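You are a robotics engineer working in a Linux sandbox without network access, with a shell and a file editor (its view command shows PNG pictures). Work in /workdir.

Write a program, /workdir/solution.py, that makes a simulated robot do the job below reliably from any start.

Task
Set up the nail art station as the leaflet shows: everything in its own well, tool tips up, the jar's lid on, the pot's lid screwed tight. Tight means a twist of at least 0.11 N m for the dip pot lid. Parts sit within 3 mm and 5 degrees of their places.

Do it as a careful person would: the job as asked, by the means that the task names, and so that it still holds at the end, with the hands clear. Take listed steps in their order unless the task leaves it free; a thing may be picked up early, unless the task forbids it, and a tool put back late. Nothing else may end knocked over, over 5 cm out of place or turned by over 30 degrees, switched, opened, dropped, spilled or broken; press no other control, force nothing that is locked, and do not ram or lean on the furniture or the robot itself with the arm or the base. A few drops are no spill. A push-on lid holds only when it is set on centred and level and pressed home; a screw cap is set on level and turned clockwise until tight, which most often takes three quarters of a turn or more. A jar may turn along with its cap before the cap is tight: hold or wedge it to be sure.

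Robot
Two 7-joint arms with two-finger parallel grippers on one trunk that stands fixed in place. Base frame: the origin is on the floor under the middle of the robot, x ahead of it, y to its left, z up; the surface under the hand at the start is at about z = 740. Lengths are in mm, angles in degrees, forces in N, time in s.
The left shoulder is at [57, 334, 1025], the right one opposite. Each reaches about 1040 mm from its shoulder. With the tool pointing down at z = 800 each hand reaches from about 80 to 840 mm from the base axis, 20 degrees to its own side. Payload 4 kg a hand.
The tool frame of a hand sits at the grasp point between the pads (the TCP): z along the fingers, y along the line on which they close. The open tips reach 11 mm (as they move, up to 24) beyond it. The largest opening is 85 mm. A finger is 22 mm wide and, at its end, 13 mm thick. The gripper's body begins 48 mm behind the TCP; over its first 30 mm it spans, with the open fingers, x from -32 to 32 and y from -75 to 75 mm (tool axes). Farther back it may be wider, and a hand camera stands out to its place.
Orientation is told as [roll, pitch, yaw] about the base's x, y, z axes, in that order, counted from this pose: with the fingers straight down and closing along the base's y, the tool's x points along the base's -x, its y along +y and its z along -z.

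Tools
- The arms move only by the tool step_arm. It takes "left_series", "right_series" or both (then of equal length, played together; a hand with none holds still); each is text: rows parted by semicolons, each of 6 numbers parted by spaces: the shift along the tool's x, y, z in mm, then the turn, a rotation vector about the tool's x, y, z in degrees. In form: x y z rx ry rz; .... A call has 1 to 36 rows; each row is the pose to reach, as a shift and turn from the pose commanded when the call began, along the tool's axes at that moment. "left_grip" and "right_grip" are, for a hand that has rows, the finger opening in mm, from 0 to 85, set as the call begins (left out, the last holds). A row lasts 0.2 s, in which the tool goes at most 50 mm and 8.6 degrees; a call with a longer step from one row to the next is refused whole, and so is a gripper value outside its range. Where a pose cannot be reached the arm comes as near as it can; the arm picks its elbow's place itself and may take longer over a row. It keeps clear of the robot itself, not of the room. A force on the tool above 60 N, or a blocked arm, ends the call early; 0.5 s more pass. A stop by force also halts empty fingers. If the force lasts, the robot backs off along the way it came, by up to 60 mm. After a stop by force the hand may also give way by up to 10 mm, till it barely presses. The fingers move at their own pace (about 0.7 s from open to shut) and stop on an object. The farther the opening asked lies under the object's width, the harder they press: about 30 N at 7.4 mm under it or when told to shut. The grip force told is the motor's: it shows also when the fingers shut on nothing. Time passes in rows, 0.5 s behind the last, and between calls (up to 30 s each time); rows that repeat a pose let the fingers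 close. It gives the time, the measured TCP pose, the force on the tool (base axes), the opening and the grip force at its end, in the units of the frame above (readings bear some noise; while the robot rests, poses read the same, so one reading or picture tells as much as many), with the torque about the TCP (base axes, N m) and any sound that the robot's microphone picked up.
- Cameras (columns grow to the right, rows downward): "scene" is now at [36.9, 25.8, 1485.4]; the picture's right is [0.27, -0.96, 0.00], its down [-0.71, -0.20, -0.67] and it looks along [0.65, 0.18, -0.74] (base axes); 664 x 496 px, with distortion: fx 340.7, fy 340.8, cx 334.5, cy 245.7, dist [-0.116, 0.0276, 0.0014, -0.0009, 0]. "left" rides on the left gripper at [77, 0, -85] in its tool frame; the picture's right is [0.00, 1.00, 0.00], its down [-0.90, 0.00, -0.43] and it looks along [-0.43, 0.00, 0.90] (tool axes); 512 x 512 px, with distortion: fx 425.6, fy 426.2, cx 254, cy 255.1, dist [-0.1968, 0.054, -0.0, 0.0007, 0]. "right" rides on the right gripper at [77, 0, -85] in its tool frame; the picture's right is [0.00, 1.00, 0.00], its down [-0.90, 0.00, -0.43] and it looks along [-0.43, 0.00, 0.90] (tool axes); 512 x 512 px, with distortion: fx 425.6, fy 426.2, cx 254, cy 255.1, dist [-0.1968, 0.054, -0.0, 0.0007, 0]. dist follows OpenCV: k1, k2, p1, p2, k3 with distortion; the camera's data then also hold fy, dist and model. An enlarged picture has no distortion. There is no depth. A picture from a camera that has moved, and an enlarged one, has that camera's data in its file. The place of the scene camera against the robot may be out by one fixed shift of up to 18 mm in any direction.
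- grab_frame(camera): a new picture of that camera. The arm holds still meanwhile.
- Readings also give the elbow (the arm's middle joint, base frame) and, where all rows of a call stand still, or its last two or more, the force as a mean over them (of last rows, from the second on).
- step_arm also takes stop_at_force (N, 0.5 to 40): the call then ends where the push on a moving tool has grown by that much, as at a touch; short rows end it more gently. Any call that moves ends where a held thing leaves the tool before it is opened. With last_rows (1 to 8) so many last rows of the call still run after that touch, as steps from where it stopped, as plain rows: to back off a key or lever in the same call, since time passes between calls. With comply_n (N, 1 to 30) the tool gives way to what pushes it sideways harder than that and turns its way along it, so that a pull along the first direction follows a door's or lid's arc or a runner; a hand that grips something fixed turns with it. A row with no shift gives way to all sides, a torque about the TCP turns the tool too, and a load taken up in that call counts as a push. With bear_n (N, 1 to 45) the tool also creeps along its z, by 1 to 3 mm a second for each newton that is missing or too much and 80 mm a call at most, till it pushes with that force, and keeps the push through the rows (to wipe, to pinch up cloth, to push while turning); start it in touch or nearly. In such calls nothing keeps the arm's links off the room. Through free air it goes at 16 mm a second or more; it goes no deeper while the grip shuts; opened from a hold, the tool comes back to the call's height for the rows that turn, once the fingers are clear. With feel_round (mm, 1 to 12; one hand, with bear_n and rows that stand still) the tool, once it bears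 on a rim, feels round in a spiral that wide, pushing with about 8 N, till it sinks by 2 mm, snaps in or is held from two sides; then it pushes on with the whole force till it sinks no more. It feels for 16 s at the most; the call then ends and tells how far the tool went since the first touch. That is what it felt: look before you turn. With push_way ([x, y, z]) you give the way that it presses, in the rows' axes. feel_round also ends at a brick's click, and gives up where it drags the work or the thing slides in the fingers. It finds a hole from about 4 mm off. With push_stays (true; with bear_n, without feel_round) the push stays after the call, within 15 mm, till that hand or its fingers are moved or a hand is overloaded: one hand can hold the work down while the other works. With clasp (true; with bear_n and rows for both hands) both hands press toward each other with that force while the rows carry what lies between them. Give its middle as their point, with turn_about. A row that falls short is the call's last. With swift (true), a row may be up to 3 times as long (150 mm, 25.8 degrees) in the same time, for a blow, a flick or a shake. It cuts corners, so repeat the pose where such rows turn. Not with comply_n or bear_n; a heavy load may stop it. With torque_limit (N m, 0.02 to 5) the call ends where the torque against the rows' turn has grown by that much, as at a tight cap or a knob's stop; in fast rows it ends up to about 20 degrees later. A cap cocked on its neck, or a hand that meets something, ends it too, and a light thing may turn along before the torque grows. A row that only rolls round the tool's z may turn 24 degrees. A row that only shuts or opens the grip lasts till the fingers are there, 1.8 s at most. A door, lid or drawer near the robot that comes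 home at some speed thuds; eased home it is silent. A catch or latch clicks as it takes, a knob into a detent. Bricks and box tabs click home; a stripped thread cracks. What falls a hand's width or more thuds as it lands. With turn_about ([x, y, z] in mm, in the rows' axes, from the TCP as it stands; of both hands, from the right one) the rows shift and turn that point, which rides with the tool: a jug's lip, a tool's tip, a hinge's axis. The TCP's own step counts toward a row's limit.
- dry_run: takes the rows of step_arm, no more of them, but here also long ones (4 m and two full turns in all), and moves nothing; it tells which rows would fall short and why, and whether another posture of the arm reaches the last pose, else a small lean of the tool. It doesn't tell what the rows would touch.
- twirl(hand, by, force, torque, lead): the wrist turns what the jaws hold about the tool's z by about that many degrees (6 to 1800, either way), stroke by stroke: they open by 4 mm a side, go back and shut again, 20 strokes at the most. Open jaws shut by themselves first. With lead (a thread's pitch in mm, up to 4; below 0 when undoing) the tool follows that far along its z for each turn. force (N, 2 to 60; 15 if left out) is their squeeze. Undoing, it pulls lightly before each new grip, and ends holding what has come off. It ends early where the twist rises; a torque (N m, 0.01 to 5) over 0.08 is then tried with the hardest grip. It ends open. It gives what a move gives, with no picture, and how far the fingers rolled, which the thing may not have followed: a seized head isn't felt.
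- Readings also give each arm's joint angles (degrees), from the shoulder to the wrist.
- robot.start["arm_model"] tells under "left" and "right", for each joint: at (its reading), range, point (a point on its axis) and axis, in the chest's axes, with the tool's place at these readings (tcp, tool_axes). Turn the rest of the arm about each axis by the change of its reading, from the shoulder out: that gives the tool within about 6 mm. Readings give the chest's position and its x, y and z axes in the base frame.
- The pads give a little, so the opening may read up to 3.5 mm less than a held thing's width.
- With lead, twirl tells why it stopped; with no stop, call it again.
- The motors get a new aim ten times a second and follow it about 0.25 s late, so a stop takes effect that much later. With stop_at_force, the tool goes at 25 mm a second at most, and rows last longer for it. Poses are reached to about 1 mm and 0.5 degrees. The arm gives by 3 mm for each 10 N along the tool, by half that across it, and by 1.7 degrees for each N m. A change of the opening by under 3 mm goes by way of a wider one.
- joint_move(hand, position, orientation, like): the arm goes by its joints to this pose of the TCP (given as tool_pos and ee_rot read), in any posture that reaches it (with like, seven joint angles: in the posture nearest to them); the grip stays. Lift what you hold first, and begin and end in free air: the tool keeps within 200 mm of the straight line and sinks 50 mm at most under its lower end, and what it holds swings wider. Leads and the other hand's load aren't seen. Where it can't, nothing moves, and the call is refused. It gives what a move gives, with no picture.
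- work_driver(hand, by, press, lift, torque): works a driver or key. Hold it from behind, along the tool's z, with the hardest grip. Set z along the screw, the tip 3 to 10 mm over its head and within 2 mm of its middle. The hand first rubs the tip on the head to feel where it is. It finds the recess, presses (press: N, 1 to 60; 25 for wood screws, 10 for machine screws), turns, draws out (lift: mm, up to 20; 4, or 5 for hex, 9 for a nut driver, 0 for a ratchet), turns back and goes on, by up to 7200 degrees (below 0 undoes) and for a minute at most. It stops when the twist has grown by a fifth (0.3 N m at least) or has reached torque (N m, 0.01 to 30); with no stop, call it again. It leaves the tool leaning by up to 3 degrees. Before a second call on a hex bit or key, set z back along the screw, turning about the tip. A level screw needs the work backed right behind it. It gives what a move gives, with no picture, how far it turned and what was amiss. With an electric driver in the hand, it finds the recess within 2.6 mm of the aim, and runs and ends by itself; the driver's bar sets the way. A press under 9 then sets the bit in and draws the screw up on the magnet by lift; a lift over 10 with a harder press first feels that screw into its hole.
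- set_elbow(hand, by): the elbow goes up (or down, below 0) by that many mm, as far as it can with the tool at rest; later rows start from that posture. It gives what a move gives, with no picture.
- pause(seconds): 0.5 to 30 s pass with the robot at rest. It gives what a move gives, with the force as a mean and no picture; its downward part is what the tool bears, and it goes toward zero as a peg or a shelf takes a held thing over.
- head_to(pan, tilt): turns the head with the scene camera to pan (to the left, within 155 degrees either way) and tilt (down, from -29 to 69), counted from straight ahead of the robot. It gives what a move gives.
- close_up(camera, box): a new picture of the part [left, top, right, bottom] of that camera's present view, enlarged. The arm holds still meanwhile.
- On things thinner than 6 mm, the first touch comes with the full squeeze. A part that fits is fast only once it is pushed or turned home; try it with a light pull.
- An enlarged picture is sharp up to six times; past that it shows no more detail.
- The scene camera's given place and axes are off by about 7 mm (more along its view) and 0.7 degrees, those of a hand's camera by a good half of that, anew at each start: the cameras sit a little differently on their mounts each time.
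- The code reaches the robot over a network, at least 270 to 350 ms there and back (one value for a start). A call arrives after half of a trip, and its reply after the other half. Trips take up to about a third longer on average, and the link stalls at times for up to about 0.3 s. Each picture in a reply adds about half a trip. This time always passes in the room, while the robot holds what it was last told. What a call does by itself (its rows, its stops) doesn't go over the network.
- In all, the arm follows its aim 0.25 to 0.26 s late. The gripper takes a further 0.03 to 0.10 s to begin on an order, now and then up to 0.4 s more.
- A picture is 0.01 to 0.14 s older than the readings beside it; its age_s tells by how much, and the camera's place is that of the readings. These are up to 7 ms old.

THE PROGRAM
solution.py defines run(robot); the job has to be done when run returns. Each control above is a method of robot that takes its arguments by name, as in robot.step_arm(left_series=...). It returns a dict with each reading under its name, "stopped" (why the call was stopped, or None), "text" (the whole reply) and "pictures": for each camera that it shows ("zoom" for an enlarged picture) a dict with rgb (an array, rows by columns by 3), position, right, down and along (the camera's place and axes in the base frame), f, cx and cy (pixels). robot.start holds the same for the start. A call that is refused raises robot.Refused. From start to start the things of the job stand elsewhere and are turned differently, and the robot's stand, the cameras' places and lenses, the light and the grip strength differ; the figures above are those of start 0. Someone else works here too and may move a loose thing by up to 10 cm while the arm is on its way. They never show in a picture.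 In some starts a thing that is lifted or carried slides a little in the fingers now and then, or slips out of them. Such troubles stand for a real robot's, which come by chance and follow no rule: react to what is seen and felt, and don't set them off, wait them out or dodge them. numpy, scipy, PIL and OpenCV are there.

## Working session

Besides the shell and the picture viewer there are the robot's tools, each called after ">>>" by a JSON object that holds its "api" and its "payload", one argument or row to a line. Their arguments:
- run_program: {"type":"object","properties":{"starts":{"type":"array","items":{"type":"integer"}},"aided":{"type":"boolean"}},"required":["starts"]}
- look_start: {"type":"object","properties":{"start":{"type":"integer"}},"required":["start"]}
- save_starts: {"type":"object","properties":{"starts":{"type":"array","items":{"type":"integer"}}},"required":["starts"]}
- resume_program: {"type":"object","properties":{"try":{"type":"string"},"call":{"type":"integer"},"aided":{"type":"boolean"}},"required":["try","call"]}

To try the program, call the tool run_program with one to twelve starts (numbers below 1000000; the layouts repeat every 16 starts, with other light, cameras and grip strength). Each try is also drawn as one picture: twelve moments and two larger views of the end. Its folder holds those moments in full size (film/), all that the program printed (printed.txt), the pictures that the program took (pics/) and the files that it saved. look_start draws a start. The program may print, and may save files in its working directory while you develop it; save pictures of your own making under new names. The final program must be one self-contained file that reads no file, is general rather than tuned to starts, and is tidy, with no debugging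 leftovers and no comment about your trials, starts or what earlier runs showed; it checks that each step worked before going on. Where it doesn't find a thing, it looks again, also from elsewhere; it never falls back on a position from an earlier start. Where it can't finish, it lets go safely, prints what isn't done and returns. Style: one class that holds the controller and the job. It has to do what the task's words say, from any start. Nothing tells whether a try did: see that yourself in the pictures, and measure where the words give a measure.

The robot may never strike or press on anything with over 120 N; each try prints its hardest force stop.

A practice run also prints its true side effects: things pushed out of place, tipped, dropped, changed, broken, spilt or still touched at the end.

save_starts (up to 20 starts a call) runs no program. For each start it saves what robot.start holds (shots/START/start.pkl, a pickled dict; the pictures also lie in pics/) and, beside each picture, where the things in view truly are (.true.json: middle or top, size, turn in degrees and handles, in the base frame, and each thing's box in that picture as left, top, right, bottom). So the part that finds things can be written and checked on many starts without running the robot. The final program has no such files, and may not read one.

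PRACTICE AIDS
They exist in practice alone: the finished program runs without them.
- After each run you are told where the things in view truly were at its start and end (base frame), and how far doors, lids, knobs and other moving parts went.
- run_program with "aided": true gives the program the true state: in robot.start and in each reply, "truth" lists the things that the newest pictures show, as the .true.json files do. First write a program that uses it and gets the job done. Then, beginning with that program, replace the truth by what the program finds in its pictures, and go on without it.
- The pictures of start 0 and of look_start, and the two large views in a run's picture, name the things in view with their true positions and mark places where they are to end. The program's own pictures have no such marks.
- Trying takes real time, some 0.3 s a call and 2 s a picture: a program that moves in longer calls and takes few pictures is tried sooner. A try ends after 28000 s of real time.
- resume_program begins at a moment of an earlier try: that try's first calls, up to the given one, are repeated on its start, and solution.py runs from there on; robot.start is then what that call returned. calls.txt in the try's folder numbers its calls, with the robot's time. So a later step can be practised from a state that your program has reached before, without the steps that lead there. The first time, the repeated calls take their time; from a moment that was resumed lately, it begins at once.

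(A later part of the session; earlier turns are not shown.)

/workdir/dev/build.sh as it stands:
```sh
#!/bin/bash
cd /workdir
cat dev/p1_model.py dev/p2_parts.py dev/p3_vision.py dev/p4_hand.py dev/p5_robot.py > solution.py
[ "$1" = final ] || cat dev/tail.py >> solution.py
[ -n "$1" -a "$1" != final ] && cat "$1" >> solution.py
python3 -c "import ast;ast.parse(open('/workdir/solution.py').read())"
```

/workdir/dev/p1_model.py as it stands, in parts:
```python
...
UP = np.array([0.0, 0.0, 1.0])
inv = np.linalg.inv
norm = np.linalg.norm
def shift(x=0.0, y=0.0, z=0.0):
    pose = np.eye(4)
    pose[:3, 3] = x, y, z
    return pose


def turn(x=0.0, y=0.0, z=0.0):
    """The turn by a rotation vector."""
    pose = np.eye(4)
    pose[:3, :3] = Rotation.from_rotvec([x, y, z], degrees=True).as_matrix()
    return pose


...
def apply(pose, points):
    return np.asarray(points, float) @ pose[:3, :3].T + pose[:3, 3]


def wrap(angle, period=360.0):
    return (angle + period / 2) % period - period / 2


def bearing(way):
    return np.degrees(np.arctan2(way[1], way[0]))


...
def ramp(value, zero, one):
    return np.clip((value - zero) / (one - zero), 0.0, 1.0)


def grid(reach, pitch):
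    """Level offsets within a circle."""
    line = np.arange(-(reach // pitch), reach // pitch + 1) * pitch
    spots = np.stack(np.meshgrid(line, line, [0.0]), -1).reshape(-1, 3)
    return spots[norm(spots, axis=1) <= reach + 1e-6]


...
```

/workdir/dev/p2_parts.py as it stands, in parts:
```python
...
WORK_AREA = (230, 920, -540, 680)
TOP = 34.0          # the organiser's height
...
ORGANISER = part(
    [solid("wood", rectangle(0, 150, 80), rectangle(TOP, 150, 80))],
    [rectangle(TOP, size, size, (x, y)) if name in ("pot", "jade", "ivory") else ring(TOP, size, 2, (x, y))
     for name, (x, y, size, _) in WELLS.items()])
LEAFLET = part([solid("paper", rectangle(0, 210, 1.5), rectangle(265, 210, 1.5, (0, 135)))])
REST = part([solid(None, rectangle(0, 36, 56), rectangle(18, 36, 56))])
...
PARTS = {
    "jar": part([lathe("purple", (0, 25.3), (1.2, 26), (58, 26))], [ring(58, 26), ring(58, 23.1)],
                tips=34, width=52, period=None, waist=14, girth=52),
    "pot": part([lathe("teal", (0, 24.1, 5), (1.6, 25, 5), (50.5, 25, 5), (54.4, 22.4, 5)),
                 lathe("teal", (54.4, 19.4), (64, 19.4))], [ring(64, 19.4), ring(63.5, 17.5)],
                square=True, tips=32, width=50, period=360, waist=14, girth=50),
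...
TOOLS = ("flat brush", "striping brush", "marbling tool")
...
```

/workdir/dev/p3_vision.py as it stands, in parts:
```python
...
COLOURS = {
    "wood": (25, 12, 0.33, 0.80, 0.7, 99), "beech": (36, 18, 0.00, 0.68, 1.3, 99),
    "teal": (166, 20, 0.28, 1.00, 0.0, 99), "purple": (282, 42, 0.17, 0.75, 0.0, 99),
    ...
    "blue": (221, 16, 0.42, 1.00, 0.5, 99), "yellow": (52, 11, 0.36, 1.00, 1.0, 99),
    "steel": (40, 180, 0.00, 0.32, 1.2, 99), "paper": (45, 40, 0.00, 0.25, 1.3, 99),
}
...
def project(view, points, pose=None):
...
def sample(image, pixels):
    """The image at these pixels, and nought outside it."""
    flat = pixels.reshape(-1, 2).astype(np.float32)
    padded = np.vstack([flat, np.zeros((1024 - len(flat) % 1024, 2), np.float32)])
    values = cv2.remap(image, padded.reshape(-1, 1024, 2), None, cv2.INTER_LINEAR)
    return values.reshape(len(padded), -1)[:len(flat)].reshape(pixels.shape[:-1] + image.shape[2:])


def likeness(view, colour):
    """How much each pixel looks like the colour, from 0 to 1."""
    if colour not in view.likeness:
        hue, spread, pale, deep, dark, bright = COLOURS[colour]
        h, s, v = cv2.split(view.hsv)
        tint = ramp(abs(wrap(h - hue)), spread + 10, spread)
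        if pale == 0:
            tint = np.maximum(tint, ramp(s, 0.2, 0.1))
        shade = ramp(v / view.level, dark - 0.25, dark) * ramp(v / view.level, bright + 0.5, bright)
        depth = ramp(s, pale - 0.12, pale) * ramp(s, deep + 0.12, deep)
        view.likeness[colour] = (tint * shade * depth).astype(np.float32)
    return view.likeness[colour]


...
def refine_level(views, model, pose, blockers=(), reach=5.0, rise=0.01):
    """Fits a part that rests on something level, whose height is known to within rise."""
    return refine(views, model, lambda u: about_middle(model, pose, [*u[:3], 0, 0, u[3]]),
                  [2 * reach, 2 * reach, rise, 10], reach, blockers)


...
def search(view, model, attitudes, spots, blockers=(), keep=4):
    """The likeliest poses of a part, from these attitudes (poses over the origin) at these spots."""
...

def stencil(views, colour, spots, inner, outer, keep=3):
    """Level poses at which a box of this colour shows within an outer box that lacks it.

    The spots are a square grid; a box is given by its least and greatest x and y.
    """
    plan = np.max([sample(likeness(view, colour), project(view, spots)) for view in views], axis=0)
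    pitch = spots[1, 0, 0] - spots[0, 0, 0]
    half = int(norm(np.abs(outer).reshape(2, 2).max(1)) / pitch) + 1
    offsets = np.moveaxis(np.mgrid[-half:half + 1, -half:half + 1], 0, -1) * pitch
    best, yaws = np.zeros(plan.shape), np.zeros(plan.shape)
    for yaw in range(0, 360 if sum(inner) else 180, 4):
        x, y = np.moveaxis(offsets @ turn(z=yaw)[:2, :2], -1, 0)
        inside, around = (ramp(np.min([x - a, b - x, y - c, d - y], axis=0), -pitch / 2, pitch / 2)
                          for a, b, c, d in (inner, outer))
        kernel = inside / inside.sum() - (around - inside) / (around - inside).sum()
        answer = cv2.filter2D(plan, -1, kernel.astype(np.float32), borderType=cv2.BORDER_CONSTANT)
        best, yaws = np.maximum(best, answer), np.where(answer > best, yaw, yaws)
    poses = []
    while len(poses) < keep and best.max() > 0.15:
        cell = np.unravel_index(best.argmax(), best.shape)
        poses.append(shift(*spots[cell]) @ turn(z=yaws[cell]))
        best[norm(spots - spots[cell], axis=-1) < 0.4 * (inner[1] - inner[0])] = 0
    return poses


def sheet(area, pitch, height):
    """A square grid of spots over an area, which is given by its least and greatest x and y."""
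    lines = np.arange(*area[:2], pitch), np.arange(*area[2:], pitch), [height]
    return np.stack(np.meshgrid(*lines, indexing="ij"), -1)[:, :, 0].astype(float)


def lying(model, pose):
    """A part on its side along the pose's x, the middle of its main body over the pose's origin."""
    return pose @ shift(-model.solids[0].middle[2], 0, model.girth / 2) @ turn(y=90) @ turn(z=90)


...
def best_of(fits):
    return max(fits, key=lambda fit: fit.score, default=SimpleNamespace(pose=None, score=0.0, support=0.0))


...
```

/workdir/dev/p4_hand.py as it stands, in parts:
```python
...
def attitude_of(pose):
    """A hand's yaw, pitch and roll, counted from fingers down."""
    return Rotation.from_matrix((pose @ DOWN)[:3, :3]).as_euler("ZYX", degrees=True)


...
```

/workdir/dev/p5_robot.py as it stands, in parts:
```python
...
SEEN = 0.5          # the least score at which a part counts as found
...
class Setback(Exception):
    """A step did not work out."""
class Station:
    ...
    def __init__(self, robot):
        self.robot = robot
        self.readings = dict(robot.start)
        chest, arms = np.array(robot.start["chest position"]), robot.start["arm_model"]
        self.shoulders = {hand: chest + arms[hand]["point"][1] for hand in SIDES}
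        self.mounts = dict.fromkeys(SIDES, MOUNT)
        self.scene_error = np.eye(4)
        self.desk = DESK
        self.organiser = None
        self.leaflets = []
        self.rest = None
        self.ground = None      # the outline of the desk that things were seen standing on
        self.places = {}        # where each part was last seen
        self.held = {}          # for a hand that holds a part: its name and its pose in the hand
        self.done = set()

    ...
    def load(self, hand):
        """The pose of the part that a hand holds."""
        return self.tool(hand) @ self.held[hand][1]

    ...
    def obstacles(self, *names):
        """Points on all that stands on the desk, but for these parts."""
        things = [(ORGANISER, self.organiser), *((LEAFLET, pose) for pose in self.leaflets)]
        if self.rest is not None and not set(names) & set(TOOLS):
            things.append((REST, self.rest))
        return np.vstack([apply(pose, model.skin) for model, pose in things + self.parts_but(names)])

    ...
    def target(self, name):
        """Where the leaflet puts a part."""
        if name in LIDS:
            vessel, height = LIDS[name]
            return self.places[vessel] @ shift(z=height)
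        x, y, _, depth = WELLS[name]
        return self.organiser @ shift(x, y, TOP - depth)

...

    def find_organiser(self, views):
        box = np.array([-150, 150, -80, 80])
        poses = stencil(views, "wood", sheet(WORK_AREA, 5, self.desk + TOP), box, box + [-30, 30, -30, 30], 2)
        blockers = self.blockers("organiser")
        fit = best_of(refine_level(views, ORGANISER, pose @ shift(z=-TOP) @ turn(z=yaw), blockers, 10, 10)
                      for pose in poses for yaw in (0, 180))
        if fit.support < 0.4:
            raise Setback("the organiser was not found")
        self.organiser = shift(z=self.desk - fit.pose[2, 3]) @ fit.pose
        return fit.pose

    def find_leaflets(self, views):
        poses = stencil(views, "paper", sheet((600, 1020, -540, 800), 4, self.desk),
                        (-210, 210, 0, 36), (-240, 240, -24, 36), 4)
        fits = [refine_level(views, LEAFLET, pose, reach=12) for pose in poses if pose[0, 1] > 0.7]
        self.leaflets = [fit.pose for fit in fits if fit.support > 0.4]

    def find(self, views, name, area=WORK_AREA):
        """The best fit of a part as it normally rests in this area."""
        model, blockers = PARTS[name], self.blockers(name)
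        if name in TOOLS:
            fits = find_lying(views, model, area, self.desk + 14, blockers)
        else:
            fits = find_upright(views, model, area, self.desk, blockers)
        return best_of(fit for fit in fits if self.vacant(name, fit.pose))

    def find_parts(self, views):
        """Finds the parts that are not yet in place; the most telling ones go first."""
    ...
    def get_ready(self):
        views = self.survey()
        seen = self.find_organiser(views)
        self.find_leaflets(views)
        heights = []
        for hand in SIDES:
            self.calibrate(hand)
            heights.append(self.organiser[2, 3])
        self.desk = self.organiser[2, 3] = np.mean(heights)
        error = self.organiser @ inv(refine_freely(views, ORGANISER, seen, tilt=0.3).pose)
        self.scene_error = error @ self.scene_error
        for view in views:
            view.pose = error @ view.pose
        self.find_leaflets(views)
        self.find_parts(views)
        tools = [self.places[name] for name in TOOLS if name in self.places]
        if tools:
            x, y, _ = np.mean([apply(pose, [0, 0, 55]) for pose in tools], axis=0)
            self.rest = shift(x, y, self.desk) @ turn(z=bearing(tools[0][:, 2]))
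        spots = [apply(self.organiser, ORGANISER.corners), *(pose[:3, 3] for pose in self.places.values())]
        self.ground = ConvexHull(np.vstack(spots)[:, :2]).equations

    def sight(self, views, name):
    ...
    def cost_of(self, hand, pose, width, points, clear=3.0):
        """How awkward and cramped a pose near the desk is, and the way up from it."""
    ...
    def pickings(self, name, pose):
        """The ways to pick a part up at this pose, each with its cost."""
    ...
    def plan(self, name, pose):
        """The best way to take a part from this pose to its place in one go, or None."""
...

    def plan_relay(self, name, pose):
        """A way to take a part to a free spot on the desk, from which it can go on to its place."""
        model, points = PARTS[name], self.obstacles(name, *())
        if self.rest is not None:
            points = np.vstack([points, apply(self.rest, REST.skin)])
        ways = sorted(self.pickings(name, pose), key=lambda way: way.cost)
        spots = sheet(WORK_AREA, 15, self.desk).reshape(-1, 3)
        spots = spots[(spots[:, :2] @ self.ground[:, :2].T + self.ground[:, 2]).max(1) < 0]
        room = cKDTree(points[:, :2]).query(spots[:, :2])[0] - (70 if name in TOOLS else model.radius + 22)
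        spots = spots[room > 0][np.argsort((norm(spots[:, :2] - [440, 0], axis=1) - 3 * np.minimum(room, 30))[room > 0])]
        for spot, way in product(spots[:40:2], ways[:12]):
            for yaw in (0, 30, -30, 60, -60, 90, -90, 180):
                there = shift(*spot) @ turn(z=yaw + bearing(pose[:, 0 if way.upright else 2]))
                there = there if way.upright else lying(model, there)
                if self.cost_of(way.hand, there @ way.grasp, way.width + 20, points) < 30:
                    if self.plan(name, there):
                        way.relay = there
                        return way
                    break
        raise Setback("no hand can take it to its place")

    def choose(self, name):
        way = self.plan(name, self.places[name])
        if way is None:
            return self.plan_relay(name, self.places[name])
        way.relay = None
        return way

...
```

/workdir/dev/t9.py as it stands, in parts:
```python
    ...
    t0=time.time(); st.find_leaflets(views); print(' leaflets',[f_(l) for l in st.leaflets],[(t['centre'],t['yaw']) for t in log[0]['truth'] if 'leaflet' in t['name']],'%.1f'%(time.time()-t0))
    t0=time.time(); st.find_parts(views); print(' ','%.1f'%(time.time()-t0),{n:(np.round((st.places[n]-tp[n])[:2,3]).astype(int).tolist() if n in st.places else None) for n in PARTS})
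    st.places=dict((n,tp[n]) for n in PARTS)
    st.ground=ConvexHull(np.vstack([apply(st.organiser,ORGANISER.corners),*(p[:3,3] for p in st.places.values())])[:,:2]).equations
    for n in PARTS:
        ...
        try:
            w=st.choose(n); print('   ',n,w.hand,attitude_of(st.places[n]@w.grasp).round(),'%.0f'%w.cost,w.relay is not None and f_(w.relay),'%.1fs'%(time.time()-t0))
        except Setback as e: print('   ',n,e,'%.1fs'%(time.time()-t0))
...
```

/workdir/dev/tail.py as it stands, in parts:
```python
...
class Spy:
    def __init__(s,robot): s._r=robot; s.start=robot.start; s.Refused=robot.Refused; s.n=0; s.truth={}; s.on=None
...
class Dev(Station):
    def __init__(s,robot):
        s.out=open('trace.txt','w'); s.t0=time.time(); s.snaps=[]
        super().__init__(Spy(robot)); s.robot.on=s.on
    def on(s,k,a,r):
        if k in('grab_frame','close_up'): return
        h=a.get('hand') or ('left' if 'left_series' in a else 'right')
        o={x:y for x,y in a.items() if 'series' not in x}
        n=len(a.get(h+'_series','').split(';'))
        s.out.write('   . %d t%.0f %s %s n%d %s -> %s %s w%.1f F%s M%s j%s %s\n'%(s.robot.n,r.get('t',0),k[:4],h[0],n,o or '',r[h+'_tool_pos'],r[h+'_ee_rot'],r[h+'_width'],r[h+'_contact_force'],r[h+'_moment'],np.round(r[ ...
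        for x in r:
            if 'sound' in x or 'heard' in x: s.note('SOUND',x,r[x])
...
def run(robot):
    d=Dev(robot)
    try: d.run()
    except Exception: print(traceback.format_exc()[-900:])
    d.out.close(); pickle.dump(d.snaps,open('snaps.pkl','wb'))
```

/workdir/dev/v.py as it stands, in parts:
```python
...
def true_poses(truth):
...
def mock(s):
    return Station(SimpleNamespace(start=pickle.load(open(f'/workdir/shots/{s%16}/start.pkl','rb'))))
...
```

```bash
cd /workdir; python3 - <<'EOF'
p=open('dev/p3_vision.py').read()
p=p.replace('''        tint = ramp(abs(wrap(h - hue)), spread + 10, spread)
        if pale == 0:
            tint = np.maximum(tint, ramp(s, 0.2, 0.1))
        shade = ramp(v / view.level, dark - 0.25, dark) * ramp(v / view.level, bright + 0.5, bright)
        depth = ramp(s, pale - 0.12, pale) * ramp(s, deep + 0.12, deep)
''','''        glare = ramp(v, 180, 215)       # bright colours pale and drift
        tint = ramp(abs(wrap(h - hue)) - 12 * glare, spread + 10, spread)
        shade = ramp(v / view.level, dark - 0.25, dark) * ramp(v / view.level, bright + 0.5, bright)
        depth = ramp(s, deep + 0.12, deep)
        if pale:
            depth *= ramp(s * (1 + 0.5 * glare), max(pale - 0.12, pale / 2), pale)
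        else:
            tint = np.maximum(tint, ramp(s, 0.2, 0.1))
''')
p=p.replace('"wood": (25, 12, 0.33, 0.80, 0.7, 99)','"wood": (26, 13, 0.30, 0.80, 0.7, 99)').replace('"paper": (45, 40, 0.00, 0.25, 1.3, 99)','"paper": (50, 24, 0.06, 0.26, 0.85, 99)')
open('dev/p3_vision.py','w').write(p)
p=open('dev/p5_robot.py').read()
a=p.index("    def find_organiser"); b=p.index("    def find(self")
p=p[:a]+'''    def find_organiser(self, views):
        box, blockers, fits = np.array([-150, 150, -80, 80]), self.blockers("organiser"), []
        for rough in stencil(views, "wood", sheet(WORK_AREA, 5, self.desk + TOP), box, box + [-30, 30, -30, 30]):
            view = min(views, key=lambda view: norm(project(view, rough[:3, 3]) - view.size / 2))
            attitudes = [turn(z=bearing(rough[:, 0]) + yaw) for yaw in (-2, 0, 2, 178, 180, 182)]
            for pose in search(view, ORGANISER, attitudes, grid(24, 3) + rough[:3, 3] - TOP * UP, keep=3):
                fits.append(refine_level([view], ORGANISER, pose, blockers, reach=4, rise=3))
        fit = best_of(fits)
        if fit.score < SEEN:
            raise Setback("the organiser was not found")
        self.organiser = shift(z=self.desk - fit.pose[2, 3]) @ fit.pose
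        return fit.pose

    def find_leaflets(self, views):
        area = (apply(self.organiser, ORGANISER.corners)[:, 0].max(), 1000, -540, 900)
        poses = stencil(views, "paper", sheet(area, 4, self.desk), (-210, 210, 0, 36), (-240, 240, -24, 36),
                        keep=4, yaws=range(-120, -59, 3))
        self.leaflets = []
        for fit in sorted((refine_level(views, LEAFLET, pose, reach=12) for pose in poses), key=lambda fit: -fit.score):
            if fit.score > 0.4 and all(abs(apply(inv(other), fit.pose[:3, 3])[0]) > 380 for other in self.leaflets):
                self.leaflets.append(fit.pose)

'''+p[b:]
a=p.index("    def plan_relay"); b=p.index("    def choose(self")
p=p[:a]+'''    def free_spots(self, name):
        """Spots on the desk with room for a part, the roomiest near the middle first."""
        points = np.vstack([self.obstacles(name), self.obstacles(name, "rest")])
        spots = sheet(WORK_AREA, 20, self.desk).reshape(-1, 3)
        spots = spots[(spots[:, :2] @ self.ground[:, :2].T + self.ground[:, 2]).max(1) < 0]
        room = cKDTree(points[:, :2]).query(spots[:, :2])[0] - (70 if name in TOOLS else PARTS[name].radius + 18)
        order = np.argsort(norm(spots[:, :2] - [440, 0], axis=1) - 4 * np.minimum(room, 30))
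        return spots[order][room[order] > 0]

    def plan_relay(self, name, pose):
        """A way to take a part to a free spot on the desk, from which it can go on to its place."""
        model, points = PARTS[name], self.obstacles(name)
        ways = sorted(self.pickings(name, pose), key=lambda way: way.cost)
        for spot in self.free_spots(name)[:40]:
            for way, yaw in product(ways[:10], (0, 30, -30, 60, -60, 90, -90, 135, -135, 180)):
                there = shift(*spot) @ turn(z=yaw + bearing(pose[:, 0 if way.upright else 2]))
                way.relay = there if way.upright else lying(model, there)
                if self.cost_of(way.hand, way.relay @ way.grasp, way.width + 20, points) < 30:
                    if self.plan(name, way.relay):
                        return way
                    break
        raise Setback("no hand can take it to its place")

'''+p[b:]
p=p.replace("points = np.vstack([self.obstacles(name), self.obstacles(name, \"rest\")])","points = np.vstack([self.obstacles(name), apply(self.rest, REST.skin)])")
open('dev/p5_robot.py','w').write(p)
p=open('dev/p3_vision.py').read()
p=p.replace("def stencil(views, colour, spots, inner, outer, keep=3):","def stencil(views, colour, spots, inner, outer, keep=3, yaws=range(0, 180, 4)):").replace("best, yaws = np.zeros(plan.shape), np.zeros(plan.shape)\n    for yaw in range(0, 360 if sum(inner) else 180, 4):","best, turns = np.zeros(plan.shape), np.zeros(plan.shape)\n    for yaw in yaws:").replace("best, yaws = np.maximum(best, answer), np.where(answer > best, yaw, yaws)","best, turns = np.maximum(best, answer), np.where(answer > best, yaw, turns)").replace("turn(z=yaws[cell])","turn(z=turns[cell])")
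open('dev/p3_vision.py','w').write(p)
p=open('dev/t9.py').read()
p=p.replace("    st.ground=","    st.rest=shift(*apply(tp['marbling tool'],[0,0,55])[:2],740)@turn(z=bearing(tp['marbling tool'][:,2]))\n    st.ground=")
p=p.replace("; print('   ',n,w.hand","\n            if w.cost>30 or w.relay is not None: print('   ',n,w.hand")
open('dev/t9.py','w').write(p)
EOF
python3 dev/t9.py
```

```text
start 1 [449.2, 60.5, 744.5]@-84.0 [459.0, 51.0, 740.0]@-85.0 1.7
 leaflets ['[757.6, 146.7, 740.0]@-84.2'] [] 1.0
  34.5 {'jar': [1, 0], 'pot': [1, 0], 'jar lid': [1, -1], 'pot lid': [1, -1], 'saucer': [1, -1], 'cocoa': [1, -1], 'jade': [1, -1], 'ivory': [0, -1], 'amber': [0, -1], 'flat brush': [0, -1], 'striping brush': [1, 0], 'marbling tool': [1, 0]}
    pot lid left [103.   0.   0.] 31 False 0.7s
    saucer right [-95.   0.   0.] 41 False 0.6s
start 8 [506.0, 90.0, 755.8]@-0.2 [517.0, 100.0, 740.0]@0.0 1.3
 leaflets ['[825.9, 23.0, 740.0]@-89.4'] [] 0.6
  32.6 {'jar': [0, -1], 'pot': [1, 0], 'jar lid': [0, -1], 'pot lid': [1, -3], 'saucer': [0, -2], 'cocoa': [1, -3], 'jade': [1, -2], 'ivory': [1, -1], 'amber': [-1, -1], 'flat brush': None, 'striping brush': [-1, 1], 'marbling tool': [-1, 1]}
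    jar left [-36. -30.   0.] 47 False 0.4s
    pot lid right [-151.    0.    0.] 30 False 0.7s
    saucer left [144.   0.   0.] 37 False 1.0s
    flat brush left [-175.    0.    0.] 17 [401.3, -39.0, 744.0]@-55.0 0.0s
    striping brush right [-175.    0.    0.] 33 False 0.1s
    marbling tool left [-175.    0.    0.] 9 [401.3, -39.0, 744.0]@-55.0 0.1s
start 12 [546.6, 94.2, 737.2]@-83.7 [522.0, 96.0, 740.0]@-84.0 1.4
 leaflets ['[804.5, 133.5, 740.0]@-95.8'] [] 0.7
  29.7 {'jar': [1, 0], 'pot': [2, 0], 'jar lid': [0, -1], 'pot lid': [2, -2], 'saucer': [0, -1], 'cocoa': [1, 0], 'jade': [0, -1], 'ivory': [-2, 0], 'amber': [-1, 0], 'flat brush': [0, 3], 'striping brush': [4, 3], 'marbling tool': [4, 3]}
    jar lid no hand can take it to its place 12.5s
    pot lid right [ 47. -30.   0.] 44 [430.0, -100.0, 740.0]@47.0 1.0s
    saucer right [141.   0.   0.] 44 False 0.7s
start 14 [600.1, 148.9, 748.7]@-90.3 [598.0, 140.0, 740.0]@-90.0 1.6
 leaflets ['[864.7, 65.6, 740.0]@-95.4', '[937.5, 855.1, 740.0]@-90.1'] [] 0.6
  27.4 {'jar': [-2, -2], 'pot': [1, 1], 'jar lid': [-1, 0], 'pot lid': [1, 0], 'saucer': [1, 0], 'cocoa': [0, 0], 'jade': [1, 0], 'ivory': [1, -1], 'amber': [1, -1], 'flat brush': [0, 2], 'striping brush': [1, 1], 'marbling tool': [2, 1]}
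    pot left [153.  15.   0.] 48 False 0.1s
    jar lid left [-170.   15.    0.] 22 [470.0, 120.0, 740.0]@115.0 1.8s
    pot lid right [-150.    0.    0.] 8 [470.0, 120.0, 740.0]@120.0 2.1s
    saucer right [-32.   0.   0.] 59 False 0.6s
    flat brush left [-178.    0.    0.] 15 [588.3, -70.0, 744.0]@-88.0 0.1s
    striping brush left [-178.    0.    0.] 20 [588.3, -70.0, 744.0]@-88.0 0.1s
    marbling tool left [-178.    0.    0.] 6 [588.3, -70.0, 744.0]@-88.0 0.1s
```

```bash
cd /workdir; cat > dev/t11.py <<'EOF'
exec(open('/workdir/dev/v.py').read())
import glob
for s in range(16):
    t={}
    for f in glob.glob(f'shots/{s}/pics/*.true.json'): t.update({a['name']:a for a in json.load(open(f))['things']})
    tp=true_poses(t.values()); st=mock(s); st.organiser=tp['organiser']
    miss=[n for n in PARTS if n not in tp]
    st.places=dict((n,tp[n]) for n in PARTS if n in tp)
    r=t.get('brush rest'); st.rest=shift(*r['centre'][:2],740)@turn(z=r['yaw']+90) if r else shift(0,0,0)
    st.ground=ConvexHull(np.vstack([apply(st.organiser,ORGANISER.corners),*(p[:3,3] for p in st.places.values())])[:,:2]).equations
    out=[]
    for n in PARTS:
        t0=time.time()
        if n in tp:
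          try:
            w=st.choose(n); a=attitude_of(st.places[n]@w.grasp).round()
            if w.cost>45 or w.relay is not None or a[1]: out.append('%s %s %s %.0f %s'%(n,w.hand,a[:2],w.cost,'RELAY' if w.relay is not None else ''))
          except Setback as e: out.append('%s FAIL %d'%(n,len(st.pickings(n,tp[n]))))
        st.places[n]=st.target(n)
    print(s,miss,out)
EOF
python3 dev/t11.py
```

```text
0 [] ['pot left [168.  15.] 47 ', 'jar lid left [150.  15.] 22 RELAY', 'pot lid right [-149.    0.] 6 RELAY', 'amber right [-158.   15.] 21 ']
1 [] []
2 [] ['saucer right [-147.   15.] 55 ', 'amber right [-161.   15.] 23 ']
3 [] []
4 [] []
5 [] ['saucer right [120.   0.] 50 ']
6 [] ['pot lid right [-142.    0.] 6 RELAY', 'cocoa right [-142.   15.] 21 ']
7 [] []
8 [] ['jar left [ 39. -30.] 46 ', 'flat brush left [-175.    0.] 17 RELAY', 'marbling tool left [-175.    0.] 9 RELAY']
9 [] []
10 [] ['pot right [99. 15.] 50 ', 'pot lid right [-157.    0.] 6 RELAY']
11 [] []
12 [] ['jar lid FAIL 78', 'pot lid right [-28. -30.] 43 RELAY']
13 [] ['jar left [150.  15.] 29 ', 'jar lid right [-141.   15.] 21 RELAY']
14 [] ['pot left [153.  15.] 48 ', 'jar lid left [-170.   15.] 22 RELAY', 'pot lid right [-150.    0.] 8 RELAY', 'saucer right [-32.   0.] 59 ', 'ivory right [168.  15.] 28 ', 'flat brush left [-178.    0.] 15 RELAY', 'striping brush left [-178.    0.] 20 RELAY', 'marbling tool left [-178.    0.] 6 RELAY']
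15 [] ['jar lid left [143.  15.] 21 RELAY']
```

```bash
cd /workdir; python3 - <<'EOF'
p=open('dev/p3_vision.py').read()
p=p.replace('''"paper": (50, 24, 0.06, 0.26, 0.85, 99),
''','''"paper": (50, 24, 0.06, 0.26, 0.85, 99),
    "desk": (40, 180, 0.00, 0.18, 0.0, 99),
''')
p=p.replace('''    plan = np.max([sample(likeness(view, colour), project(view, spots)) for view in views], axis=0)
    pitch =''','''    plan = plan_of(views, colour, spots)
    pitch =''')
p=p.replace('''def stencil(''','''def plan_of(views, colour, spots):
    """How much each spot shows the colour in any of the pictures."""
    return np.max([sample(likeness(view, colour), project(view, spots)) for view in views], axis=0)


def desk_spots(views, height):
    """Spots that are on the desk, well away from its edges."""
    spots = sheet(WORK_AREA, 5, height)
    plan = (cv2.blur(plan_of(views, "desk", spots), (5, 5)) > 0.7).astype(np.uint8)
    plan = cv2.dilate(np.pad(plan, 30), np.ones((21, 21)))
    plan = cv2.erode(plan, np.ones((43, 43)))[30:-30, 30:-30]
    return spots[::4, ::4][plan[::4, ::4] > 0]


def stencil(''')
open('dev/p3_vision.py','w').write(p)
p=open('dev/p5_robot.py').read()
p=p.replace('''        spots = [apply(self.organiser, ORGANISER.corners), *(pose[:3, 3] for pose in self.places.values())]
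        self.ground = ConvexHull(np.vstack(spots)[:, :2]).equations
''','''        self.ground = desk_spots(views, self.desk)
''')
p=p.replace('''        spots = sheet(WORK_AREA, 20, self.desk).reshape(-1, 3)
        spots = spots[(spots[:, :2] @ self.ground[:, :2].T + self.ground[:, 2]).max(1) < 0]
''','''        spots = self.ground
''').replace("# the outline of the desk that things were seen standing on","# spots that are safely on the desk")
open('dev/p5_robot.py','w').write(p)
import re
p=open('dev/t9.py').read()
p=re.sub(r"    st.ground=.*\n","    st.ground=desk_spots(views,740); print('  ground',len(st.ground),st.ground.min(0),st.ground.max(0))\n",p).replace("t0=time.time(); st.find_parts(views); print","#")
open('dev/t9.py','w').write(p)
EOF
python3 dev/t9.py | grep -v leaflets; dev/build.sh
```

```text
start 1 [449.2, 60.5, 744.5]@-84.0 [459.0, 51.0, 740.0]@-85.0 1.3
  ground 638 [ 370. -300.  740.] [850. 540. 740.]
    pot lid left [103.   0.   0.] 31 False 0.7s
    saucer right [-95.   0.   0.] 41 False 0.7s
start 8 [506.0, 90.0, 755.8]@-0.2 [517.0, 100.0, 740.0]@0.0 1.7
  ground 781 [ 410. -440.  740.] [850. 540. 740.]
    jar left [-36. -30.   0.] 47 False 0.4s
    pot lid right [-151.    0.    0.] 30 False 0.8s
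    saucer left [144.   0.   0.] 37 False 0.9s
    flat brush left [-175.    0.    0.] 17 [421.3, -39.0, 744.0]@-55.0 0.0s
    striping brush right [-175.    0.    0.] 33 False 0.1s
    marbling tool left [-175.    0.    0.] 9 [421.3, -39.0, 744.0]@-55.0 0.1s
start 12 [546.6, 94.2, 737.2]@-83.7 [522.0, 96.0, 740.0]@-84.0 1.5
  ground 520 [ 410. -240.  740.] [850. 580. 740.]
    jar lid no hand can take it to its place 13.8s
    pot lid right [-133.   30.    0.] 38 [710.0, 120.0, 740.0]@47.0 8.8s
    saucer right [141.   0.   0.] 44 False 1.1s
start 14 [600.1, 148.9, 748.7]@-90.3 [598.0, 140.0, 740.0]@-90.0 1.5
  ground 398 [ 510. -180.  740.] [850. 620. 740.]
    pot left [153.  15.   0.] 48 False 0.1s
    jar lid left [-170.   15.    0.] 22 [510.0, -80.0, 740.0]@115.0 2.1s
    pot lid right [-150.    0.    0.] 8 [510.0, -80.0, 740.0]@120.0 2.6s
    saucer right [-32.   0.   0.] 59 False 0.7s
    flat brush left [-178.    0.    0.] 15 [483.5, -77.6, 744.0]@-58.0 0.0s
    striping brush left [-178.    0.    0.] 20 [483.5, -77.6, 744.0]@-58.0 0.1s
    marbling tool left [-178.    0.    0.] 6 [483.5, -77.6, 744.0]@-58.0 0.1s
```

>>> {"api": "run_program", "payload": {
  "starts": [1],
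  "aided": true
}}

```text
start 1: the program ran to its end; ended at 120 s after 46 calls; force stops 0; side effects: st jar is still touched; picture: runs/009_start1/film.png
truly, at the start (base frame, mm): desk organiser middle [459.0, 51.0, 757.0], turned -85.0 degrees; amber polish bottle middle [448.0, -176.0, 778.0], turned -53.0 degrees; ivory polish bottle middle [623.0, -73.0, 778.0], turned 147.0 degrees; jade polish bottle middle [334.0, -141.0, 778.0], turned -125.0 degrees; cocoa polish bottle middle [631.0, -165.0, 778.0], turned 76.0 degrees; mixing saucer middle [582.0, -281.0, 749.0], turned 25.0 degrees; dip pot middle [626.0, 231.0, 772.0], turned 42.0 degrees; wipes jar middle [347.0, 449.0, 769.0], turned -177.0 degrees; wipes jar lid middle [559.0, 383.0, 755.0], turned 81.0 degrees; marbling tool middle [442.0, 321.0, 758.0], turned -74.0 degrees; striping brush middle [456.0, 283.0, 758.0], turned -74.0 degrees; flat brush middle [429.0, 359.0, 758.0], turned -74.0 degrees; dip pot lid middle [378.0, -253.0, 747.0], turned 118.0 degrees; brush rest middle [430.0, 318.0, 749.0], turned -74.0 degrees; teal mailer right inner wall middle [443.0, 505.0, 741.0], turned to -0.0 degrees (shut 90.0, open 0.0); station leaflet middle [847.0, 157.0, 873.0], turned -84.0 degrees
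truly, at the end (base frame, mm): desk organiser middle [459.0, 51.0, 757.0], turned -85.0 degrees; amber polish bottle middle [448.0, -176.0, 778.0], turned -53.0 degrees; ivory polish bottle middle [623.0, -73.0, 778.0], turned 147.0 degrees; jade polish bottle middle [334.0, -141.0, 778.0], turned -125.0 degrees; cocoa polish bottle middle [631.0, -165.0, 778.0], turned 76.0 degrees; mixing saucer middle [582.0, -281.0, 749.0], turned 25.0 degrees; dip pot middle [626.0, 231.0, 772.0], turned 42.0 degrees; wipes jar middle [497.0, 87.0, 854.0], turned 156.0 degrees; wipes jar lid middle [559.0, 383.0, 755.0], turned 81.0 degrees; marbling tool middle [442.0, 321.0, 758.0], turned -74.0 degrees; striping brush middle [456.0, 283.0, 758.0], turned -74.0 degrees; flat brush middle [429.0, 359.0, 758.0], turned -74.0 degrees; dip pot lid middle [378.0, -253.0, 747.0], turned 118.0 degrees; brush rest middle [430.0, 318.0, 749.0], turned -74.0 degrees; wrist rest middle [383.0, -520.0, 757.0], turned -92.0 degrees; pleated filter middle [498.0, -580.0, 750.0], turned -85.0 degrees
truly, parts that move: teal mailer right inner wall turns from 90 (shut) to 0 (open) degrees: -0 at the start, -0 to -0 on the way, -0 at the end; teal mailer right wall top turns from 90 (shut) to 0 (open) degrees: -0 at the start, -0 to -0 on the way, -0 at the end; teal mailer right front ear turns from 90 (shut) to 0 (open) degrees: -0 at the start, -0 to -0 on the way, -0 at the end; teal mailer right outer wall turns from 90 (shut) to 0 (open) degrees: -0 at the start, -0 to -0 on the way, -0 at the end
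][3])
    ~~~~~~~~~~~^^^^^^^^^^^^^^^^^^^^^^^^^^^^^^^^^^^^^^^^^^^^^
  File "solution.py", line 1247, in insert
    goal = self.line_up(hand, entry)
  File "solution.py", line 1226, in line_up
    self.sight_load(hand, view)
    ~~~~~~~~~~~~~~~^^^^^^^^^^^^
  File "solution.py", line 1386, in sight_load
    a=s.held[hand][1]; super().sight_load(hand,view); n=s.held[hand][0]
                       ~~~~~~~~~~~~~~~~~~^^^^^^^^^^^
  File "solution.py", line 1014, in sight_load
    model, tool, blockers = PARTS[name], self.tool(hand), self.blockers(name)
                                                          ~~~~~~~~~~~~~^^^^^^
  File "solution.py", line 716, in blockers
    things += [(PARTS[name], self.load(hand)) for hand, (name, _) in self.held.items() if name not in names]
                                                        ^^^^^^^^^
ValueError: too many values to unpack (expected 2)
```

```bash
cd /workdir; wc -l dev/p?_*.py; cut -c1-200 runs/009_start1/trace.txt | head -70; python3 - <<'EOF'
p=open('dev/p3_vision.py').read()
p=p.replace('"desk": (40, 180, 0.00, 0.18, 0.0, 99)','"desk": (40, 180, 0.00, 0.26, 0.0, 99)').replace("np.ones((43, 43))","np.ones((39, 39))")
open('dev/p3_vision.py','w').write(p)
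p=open('dev/p5_robot.py').read()
p=p.replace("for hand, (name, _) in self.held.items()","for hand, (name, *_) in self.held.items()").replace("way.width + 20, points) < 30:","way.width + 20, points) < 50:")
open('dev/p5_robot.py','w').write(p)
EOF
python3 dev/t9.py | grep -e ground -e lid
```

```text
  127 dev/p1_model.py
   58 dev/p2_parts.py
  383 dev/p3_vision.py
   81 dev/p4_hand.py
  680 dev/p5_robot.py
 1329 total
   . 1 t5 step l n22  -> [388.9, 513.8, 1057.7] [0.1, 0.1, 165.2] w85.1 F[0.2, 0.5, 0.0] M[0.0, 0.03, -0.05] j[-25, 10, 6, 94, -1, 77, 46] 
   . 2 t6 step l n2  -> [379.5, 540.6, 1060.2] [0.1, 0.2, 179.9] w85.1 F[0.2, 0.1, -0.6] M[0.02, -0.03, -0.01] j[-26, 10, 9, 93, -2, 77, 36] 
   . 3 t12 step r n22  -> [388.0, -502.8, 1061.7] [0.0, 0.2, -164.9] w85.2 F[0.2, 0.3, -0.6] M[0.0, 0.0, -0.01] j[-17, 8, 13, 94, -2, 77, 45] 
   . 4 t13 step r n2  -> [377.9, -542.0, 1060.2] [-0.1, -0.2, 179.7] w85.2 F[0.3, -0.1, 0.0] M[-0.01, -0.02, -0.04] j[-20, 10, 16, 92, -3, 78, 37] 
   . 5 t14 head r n1 {'pan': 3, 'tilt': 55} -> [378.0, -541.5, 1060.4] [0.0, -0.2, 179.9] w85.2 F[0.8, 0.4, 0.1] M[0.0, -0.04, -0.01] j[-20, 10, 16, 93, -3, 78, 37] 
8 t14 r11 leaflets [750.5, 162.1, 740.0]@-83.3
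   . 9 t23 step l n20 {'left_grip': 85.0} -> [386.4, 57.7, 939.5] [0.3, 0.1, 34.7] w85.1 F[0.7, 0.6, 0.5] M[-0.04, 0.01, 0.02] j[17, 26, -32, 99, 16, 60, 91] 
   . 11 t27 step l n12 {'left_grip': 85.0} -> [404.1, 68.1, 970.8] [-0.1, 15.3, 120.2] w85.1 F[-0.4, 0.8, -0.4] M[0.01, 0.0, -0.01] j[18, 14, -17, 109, -4, 44, 28] 
   . 13 t30 step l n4 {'left_grip': 85.0} -> [402.3, 94.9, 931.3] [0.2, 14.6, 144.9] w85.1 F[0.3, 0.3, 0.1] M[0.02, 0.01, 0.01] j[26, 14, -9, 117, 3, 35, -2] 
   . 15 t34 step l n8 {'left_grip': 85.0} -> [471.8, 90.3, 942.8] [0.1, -14.6, -170.1] w85.1 F[0.2, -0.5, 0.3] M[0.0, -0.03, -0.03] j[25, 36, 1, 77, -9, 79, -32] 
   . 17 t38 step l n9 {'left_grip': 85.0} -> [428.3, 113.0, 960.2] [-0.2, 0.0, -104.8] w85.1 F[-0.9, -0.6, -0.4] M[-0.01, -0.01, 0.01] j[43, 21, 18, 98, -7, 62, -98] 
18 t38 r30 mount left [3.7, -0.6, -9.9, -0.1, -0.2, -0.2] [458.8, 51.7, 739.9]@-85.0 err[-0.2, 0.7, -0.1] true@-85.0/0
   . 19 t43 step l n12  -> [382.7, 540.6, 1060.7] [0.0, 0.2, 179.8] w85.1 F[0.4, 0.1, -0.2] M[0.01, 0.0, 0.02] j[-38, 11, -6, 92, 1, 77, 32] 
   . 20 t48 step r n21 {'right_grip': 85.0} -> [392.0, 46.7, 933.4] [-0.1, -0.2, -25.7] w85.2 F[-1.3, 0.4, -0.9] M[-0.01, -0.05, -0.04] j[32, 35, -28, 84, 18, 66, 91] 
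   . 21 t50 step r n1  -> [395.5, 43.9, 941.6] [0.0, 0.1, -25.8] w85.2 F[0.7, -0.8, 0.0] M[0.07, 0.01, 0.01] j[31, 34, -28, 83, 17, 67, 92] 
   . 22 t50 step r n1  -> [394.2, 45.3, 938.4] [-0.1, 0.2, -25.8] w85.2 F[-0.5, 0.5, -0.2] M[-0.02, 0.0, 0.01] j[31, 35, -28, 83, 17, 66, 92] 
   . 24 t54 step r n12 {'right_grip': 85.0} -> [415.4, 36.9, 974.1] [0.2, 15.1, -110.9] w85.2 F[-0.2, 0.7, -0.3] M[-0.01, -0.02, 0.01] j[33, 23, -12, 95, -2, 50, 26] 
   . 26 t57 step r n4 {'right_grip': 85.0} -> [417.4, 10.3, 931.8] [-0.2, 15.1, -135.8] w85.2 F[0.4, -0.3, -0.3] M[0.03, 0.0, 0.0] j[41, 22, -3, 104, 1, 39, 0] 
   . 28 t60 step r n8 {'right_grip': 85.0} -> [484.5, 25.6, 941.0] [0.1, -15.2, 179.1] w85.2 F[-0.2, 0.7, -0.9] M[0.04, -0.03, 0.0] j[37, 48, 6, 55, -13, 90, -32] 
   . 30 t63 step r n9 {'right_grip': 85.0} -> [446.5, -4.0, 961.1] [-0.4, 0.1, 114.2] w85.2 F[-0.2, -0.8, 1.2] M[0.04, 0.03, 0.0] j[56, 31, 26, 82, -14, 69, -94] 
31 t63 r46 mount right [-0.1, 3.4, -0.7, 0.2, 0.3, 0.3] [458.7, 51.9, 739.9]@-84.8 err[-0.3, 0.9, -0.1] true@-85.0/0
31 t63 r47 leaflets [757.0, 148.6, 739.9]@-84.0 [785.6, 722.8, 739.9]@-89.8
31 t63 r48 find jar 0.71 0.76 [346.5, 449.7, 739.9]@1.7 err[-0.5, 0.7, -0.1] true@-177.0/0
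31 t63 r50 find pot 0.66 0.91 [626.5, 232.1, 739.9]@42.8 err[0.5, 1.1, -0.1] true@42.0/0
31 t63 r51 find pot lid 0.92 0.91 [379.9, -253.2, 739.9]@2.0 err[1.9, -0.2, -0.1] true@118.0/0
31 t63 r52 find amber 0.79 0.79 [447.3, -175.7, 739.9]@11.3 err[-0.7, 0.3, -0.1] true@-53.0/0
31 t63 r54 find jade 0.89 0.89 [335.1, -141.3, 739.9]@55.9 err[1.1, -0.3, -0.1] true@-125.0/0
31 t63 r57 find cocoa 0.85 0.87 [631.8, -164.3, 739.9]@-5.2 err[0.8, 0.7, -0.1] true@76.0/0
31 t63 r58 find flat brush 0.75 0.67 [366.1, 341.3, 757.9]@16.4/90.0 err[-0.0, 0.8, -0.1] true@-74.0/90
31 t63 r60 find striping brush 0.73 0.67 [388.5, 264.5, 757.9]@16.0/90.0 err[-0.2, 0.8, -0.1] true@-74.0/90
31 t63 r62 find marbling tool 0.68 0.63 [370.3, 301.1, 757.9]@16.0/90.0 err[-7.3, -1.4, -0.1] true@-74.0/90
31 t63 r68 find ivory 0.86 0.91 [623.2, -72.5, 739.9]@61.3 err[0.2, 0.5, -0.1] true@147.0/0
31 t63 r72 find saucer 0.78 0.75 [583.4, -280.7, 739.9]@1.4 err[1.4, 0.3, -0.1] true@25.0/0
31 t63 r76 find jar lid 0.68 0.79 [558.3, 383.1, 739.9]@-1.1 err[-0.7, 0.1, -0.1] true@81.0/0
31 t63 r77 choose jar left [-178.3, 0.0, 0.0] cost=8.78 relay=None
   . 32 t98 step r n14  -> [377.3, -541.7, 1061.4] [0.1, -0.2, -179.9] w85.2 F[0.1, -1.3, -0.1] M[0.06, 0.04, 0.01] j[-13, 10, 25, 93, -4, 78, 39] 
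   . 33 t99 step r n1  -> [380.8, -539.6, 1058.6] [0.1, -0.3, -179.9] w85.2 F[-0.3, -1.4, -0.5] M[-0.01, 0.01, -0.01] j[-13, 11, 25, 93, -4, 78, 38] 
   . 34 t101 step l n5 {'left_grip': 72.0} -> [349.1, 448.3, 891.8] [-0.3, 0.0, -178.6] w72.5 F[1.6, -0.2, 0.5] M[0.0, -0.02, 0.0] j[-29, 14, -8, 124, 3, 42, 17] 
   . 35 t102 step l n1  -> [345.3, 449.7, 895.1] [0.2, 0.1, -178.1] w72.5 F[0.2, -0.9, 0.4] M[0.0, -0.02, 0.0] j[-30, 13, -8, 124, 2, 43, 18] 
36 t102 r92 sight jar 0.89 [346.9, 448.9, 739.9]@1.7 err[-0.1, -0.1, -0.1] true@-177.0/0
36 t102 r92 choose jar left [-178.3, 0.0, 0.0] cost=7.49 relay=None
   . 37 t105 step l n1 {'left_grip': 72.0} -> [346.5, 449.0, 894.6] [0.3, 0.0, -178.0] w72.5 F[0.2, -0.5, -0.4] M[0.05, 0.02, 0.02] j[-30, 14, -8, 124, 2, 43, 18] 
   . 38 t106 step l n4  -> [345.6, 452.4, 833.8] [-0.2, -0.1, -178.5] w72.5 F[0.3, 0.4, -0.6] M[-0.02, -0.02, -0.03] j[-28, 22, -7, 128, 5, 30, 16] 
   . 39 t107 step l n1  -> [346.8, 449.2, 831.5] [-0.3, 0.0, -178.5] w72.5 F[0.1, -0.2, -0.9] M[-0.03, 0.01, -0.01] j[-28, 22, -6, 129, 6, 29, 15] 
40 t107 r95 sight jar 0.35 [346.5, 449.0, 739.9]@0.9 err[-0.5, 0.0, -0.1] true@-177.0/0
   . 41 t110 step l n8 {'stop_at_force': 5} -> [346.5, 447.0, 796.1] [0.3, -0.1, -179.0] w72.5 F[0.2, -0.3, 0.2] M[0.0, 0.01, -0.04] j[-27, 28, -6, 131, 6, 22, 15] 
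   . 43 t113 step l n1 {'left_grip': 0.0} -> [346.2, 446.9, 795.7] [0.3, -0.1, -179.0] w52.2 F[0.2, -0.1, -0.4] M[0.01, -0.01, -0.02] j[-27, 28, -6, 131, 6, 22, 15] 
   . 44 t117 step l n16  -> [492.4, 88.1, 884.4] [0.3, -0.1, 154.4] w52.2 F[1.2, -0.2, -1.0] M[0.01, 0.07, 0.0] j[17, 36, -19, 90, 13, 56, -14] 
   . 45 t119 step l n1  -> [497.2, 87.0, 880.9] [0.3, 0.0, 154.4] w52.2 F[-0.6, 0.1, -1.7] M[-0.01, -0.02, 0.01] j[17, 37, -19, 89, 13, 56, -14] 
  ground 800 [ 350. -460.  740.] [870. 560. 740.]
    pot lid left [103.   0.   0.] 31 False 0.7s
  ground 1135 [ 390. -460.  740.] [870. 620. 740.]
    pot lid right [-151.    0.    0.] 30 False 0.7s
  ground 840 [ 390. -260.  740.] [870. 620. 740.]
    jar lid right [-149.    0.    0.] 7 [390.0, -20.0, 740.0]@-134.0 2.1s
    pot lid right [-133.   30.    0.] 38 [390.0, -20.0, 740.0]@167.0 1.3s
  ground 515 [ 490. -200.  740.] [870. 620. 740.]
    jar lid left [-170.   15.    0.] 22 [490.0, -80.0, 740.0]@115.0 1.9s
    pot lid right [-150.    0.    0.] 8 [490.0, -80.0, 740.0]@120.0 2.4s
```

```bash
cd /workdir; python3 - <<'EOF'
p=open('dev/tail.py').read()
p=p.replace("super().__init__(Spy(robot)); s.robot.on=s.on","super().__init__(Spy(robot)); s.robot.on=s.on; s.moves=[]")
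p=p.replace("        n=len(a.get(h+'_series','').split(';'))\n","        n=len(a.get(h+'_series','').split(';'))\n        s.moves.append((s.robot.n,k,h,a,{x:y for x,y in r.items() if x not in('truth','pictures')}))\n")
p=p.replace("pickle.dump(d.snaps,open('snaps.pkl','wb'))","pickle.dump(d.snaps,open('snaps.pkl','wb')); pickle.dump(d.moves,open('moves.pkl','wb'))")
open('dev/tail.py','w').write(p)
EOF
dev/build.sh
```

```text
(no output)
```

>>> {"api": "run_program", "payload": {
  "starts": [1],
  "aided": true
}}

```text
start 1: the program ran to its end; ended at 844 s after 454 calls; force stops 0; side effects: none; picture: runs/010_start1/film.png
truly, at the start (base frame, mm): desk organiser middle [459.0, 51.0, 757.0], turned -85.0 degrees; amber polish bottle middle [448.0, -176.0, 778.0], turned -53.0 degrees; ivory polish bottle middle [623.0, -73.0, 778.0], turned 147.0 degrees; jade polish bottle middle [334.0, -141.0, 778.0], turned -125.0 degrees; cocoa polish bottle middle [631.0, -165.0, 778.0], turned 76.0 degrees; mixing saucer middle [582.0, -281.0, 749.0], turned 25.0 degrees; dip pot middle [626.0, 231.0, 772.0], turned 42.0 degrees; wipes jar middle [347.0, 449.0, 769.0], turned -177.0 degrees; wipes jar lid middle [559.0, 383.0, 755.0], turned 81.0 degrees; marbling tool middle [442.0, 321.0, 758.0], turned -74.0 degrees; striping brush middle [456.0, 283.0, 758.0], turned -74.0 degrees; flat brush middle [429.0, 359.0, 758.0], turned -74.0 degrees; dip pot lid middle [378.0, -253.0, 747.0], turned 118.0 degrees; brush rest middle [430.0, 318.0, 749.0], turned -74.0 degrees; teal mailer right inner wall middle [443.0, 505.0, 741.0], turned to -0.0 degrees (shut 90.0, open 0.0); station leaflet middle [847.0, 157.0, 873.0], turned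 -84.0 degrees
truly, at the end (base frame, mm): desk organiser middle [459.0, 51.0, 757.0], turned -85.0 degrees; amber polish bottle middle [407.0, 166.0, 794.0], turned -13.0 degrees; ivory polish bottle middle [411.0, 112.0, 794.0], turned -175.0 degrees; jade polish bottle middle [415.0, 60.0, 794.0], turned -86.0 degrees; cocoa polish bottle middle [420.0, 7.0, 794.0], turned 111.0 degrees; mixing saucer middle [429.0, -59.0, 776.0], turned -83.0 degrees; dip pot middle [489.0, 164.0, 784.0], turned 90.0 degrees; wipes jar middle [497.0, 87.0, 783.0], turned 157.0 degrees; wipes jar lid middle [497.0, 88.0, 820.0], turned 25.0 degrees; marbling tool middle [460.0, 5.0, 778.0], turned 115.0 degrees; striping brush middle [512.0, -43.0, 838.0], turned 5.0 degrees; flat brush middle [514.0, -66.0, 812.0], turned -83.0 degrees; dip pot lid middle [489.0, 164.0, 814.0], turned -46.0 degrees; wrist rest middle [383.0, -520.0, 757.0], turned -92.0 degrees; teal mailer right front ear middle [365.0, 574.0, 741.0], turned to -0.0 degrees (shut 90.0, open 0.0); teal mailer right wall top middle [443.0, 535.0, 741.0], turned to -0.0 degrees (shut 90.0, open 0.0)
truly, parts that move: teal mailer right inner wall turns from 90 (shut) to 0 (open) degrees: -0 at the start, -0 to -0 on the way, -0 at the end; teal mailer right wall top turns from 90 (shut) to 0 (open) degrees: -0 at the start, -0 to -0 on the way, -0 at the end; teal mailer right front ear turns from 90 (shut) to 0 (open) degrees: -0 at the start, -0 to -0 on the way, -0 at the end; teal mailer right outer wall turns from 90 (shut) to 0 (open) degrees: -0 at the start, -0 to -0 on the way, -0 at the end
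374 SETBACK striping brush it did not go in
381 SETBACK striping brush no hand can take it to its place
381 SETBACK striping brush no hand can take it to its place
442 SETBACK marbling tool it did not go in
450 SETBACK marbling tool it was not found
454 SETBACK marbling tool it was not found
not done: ['striping brush', 'marbling tool']
```

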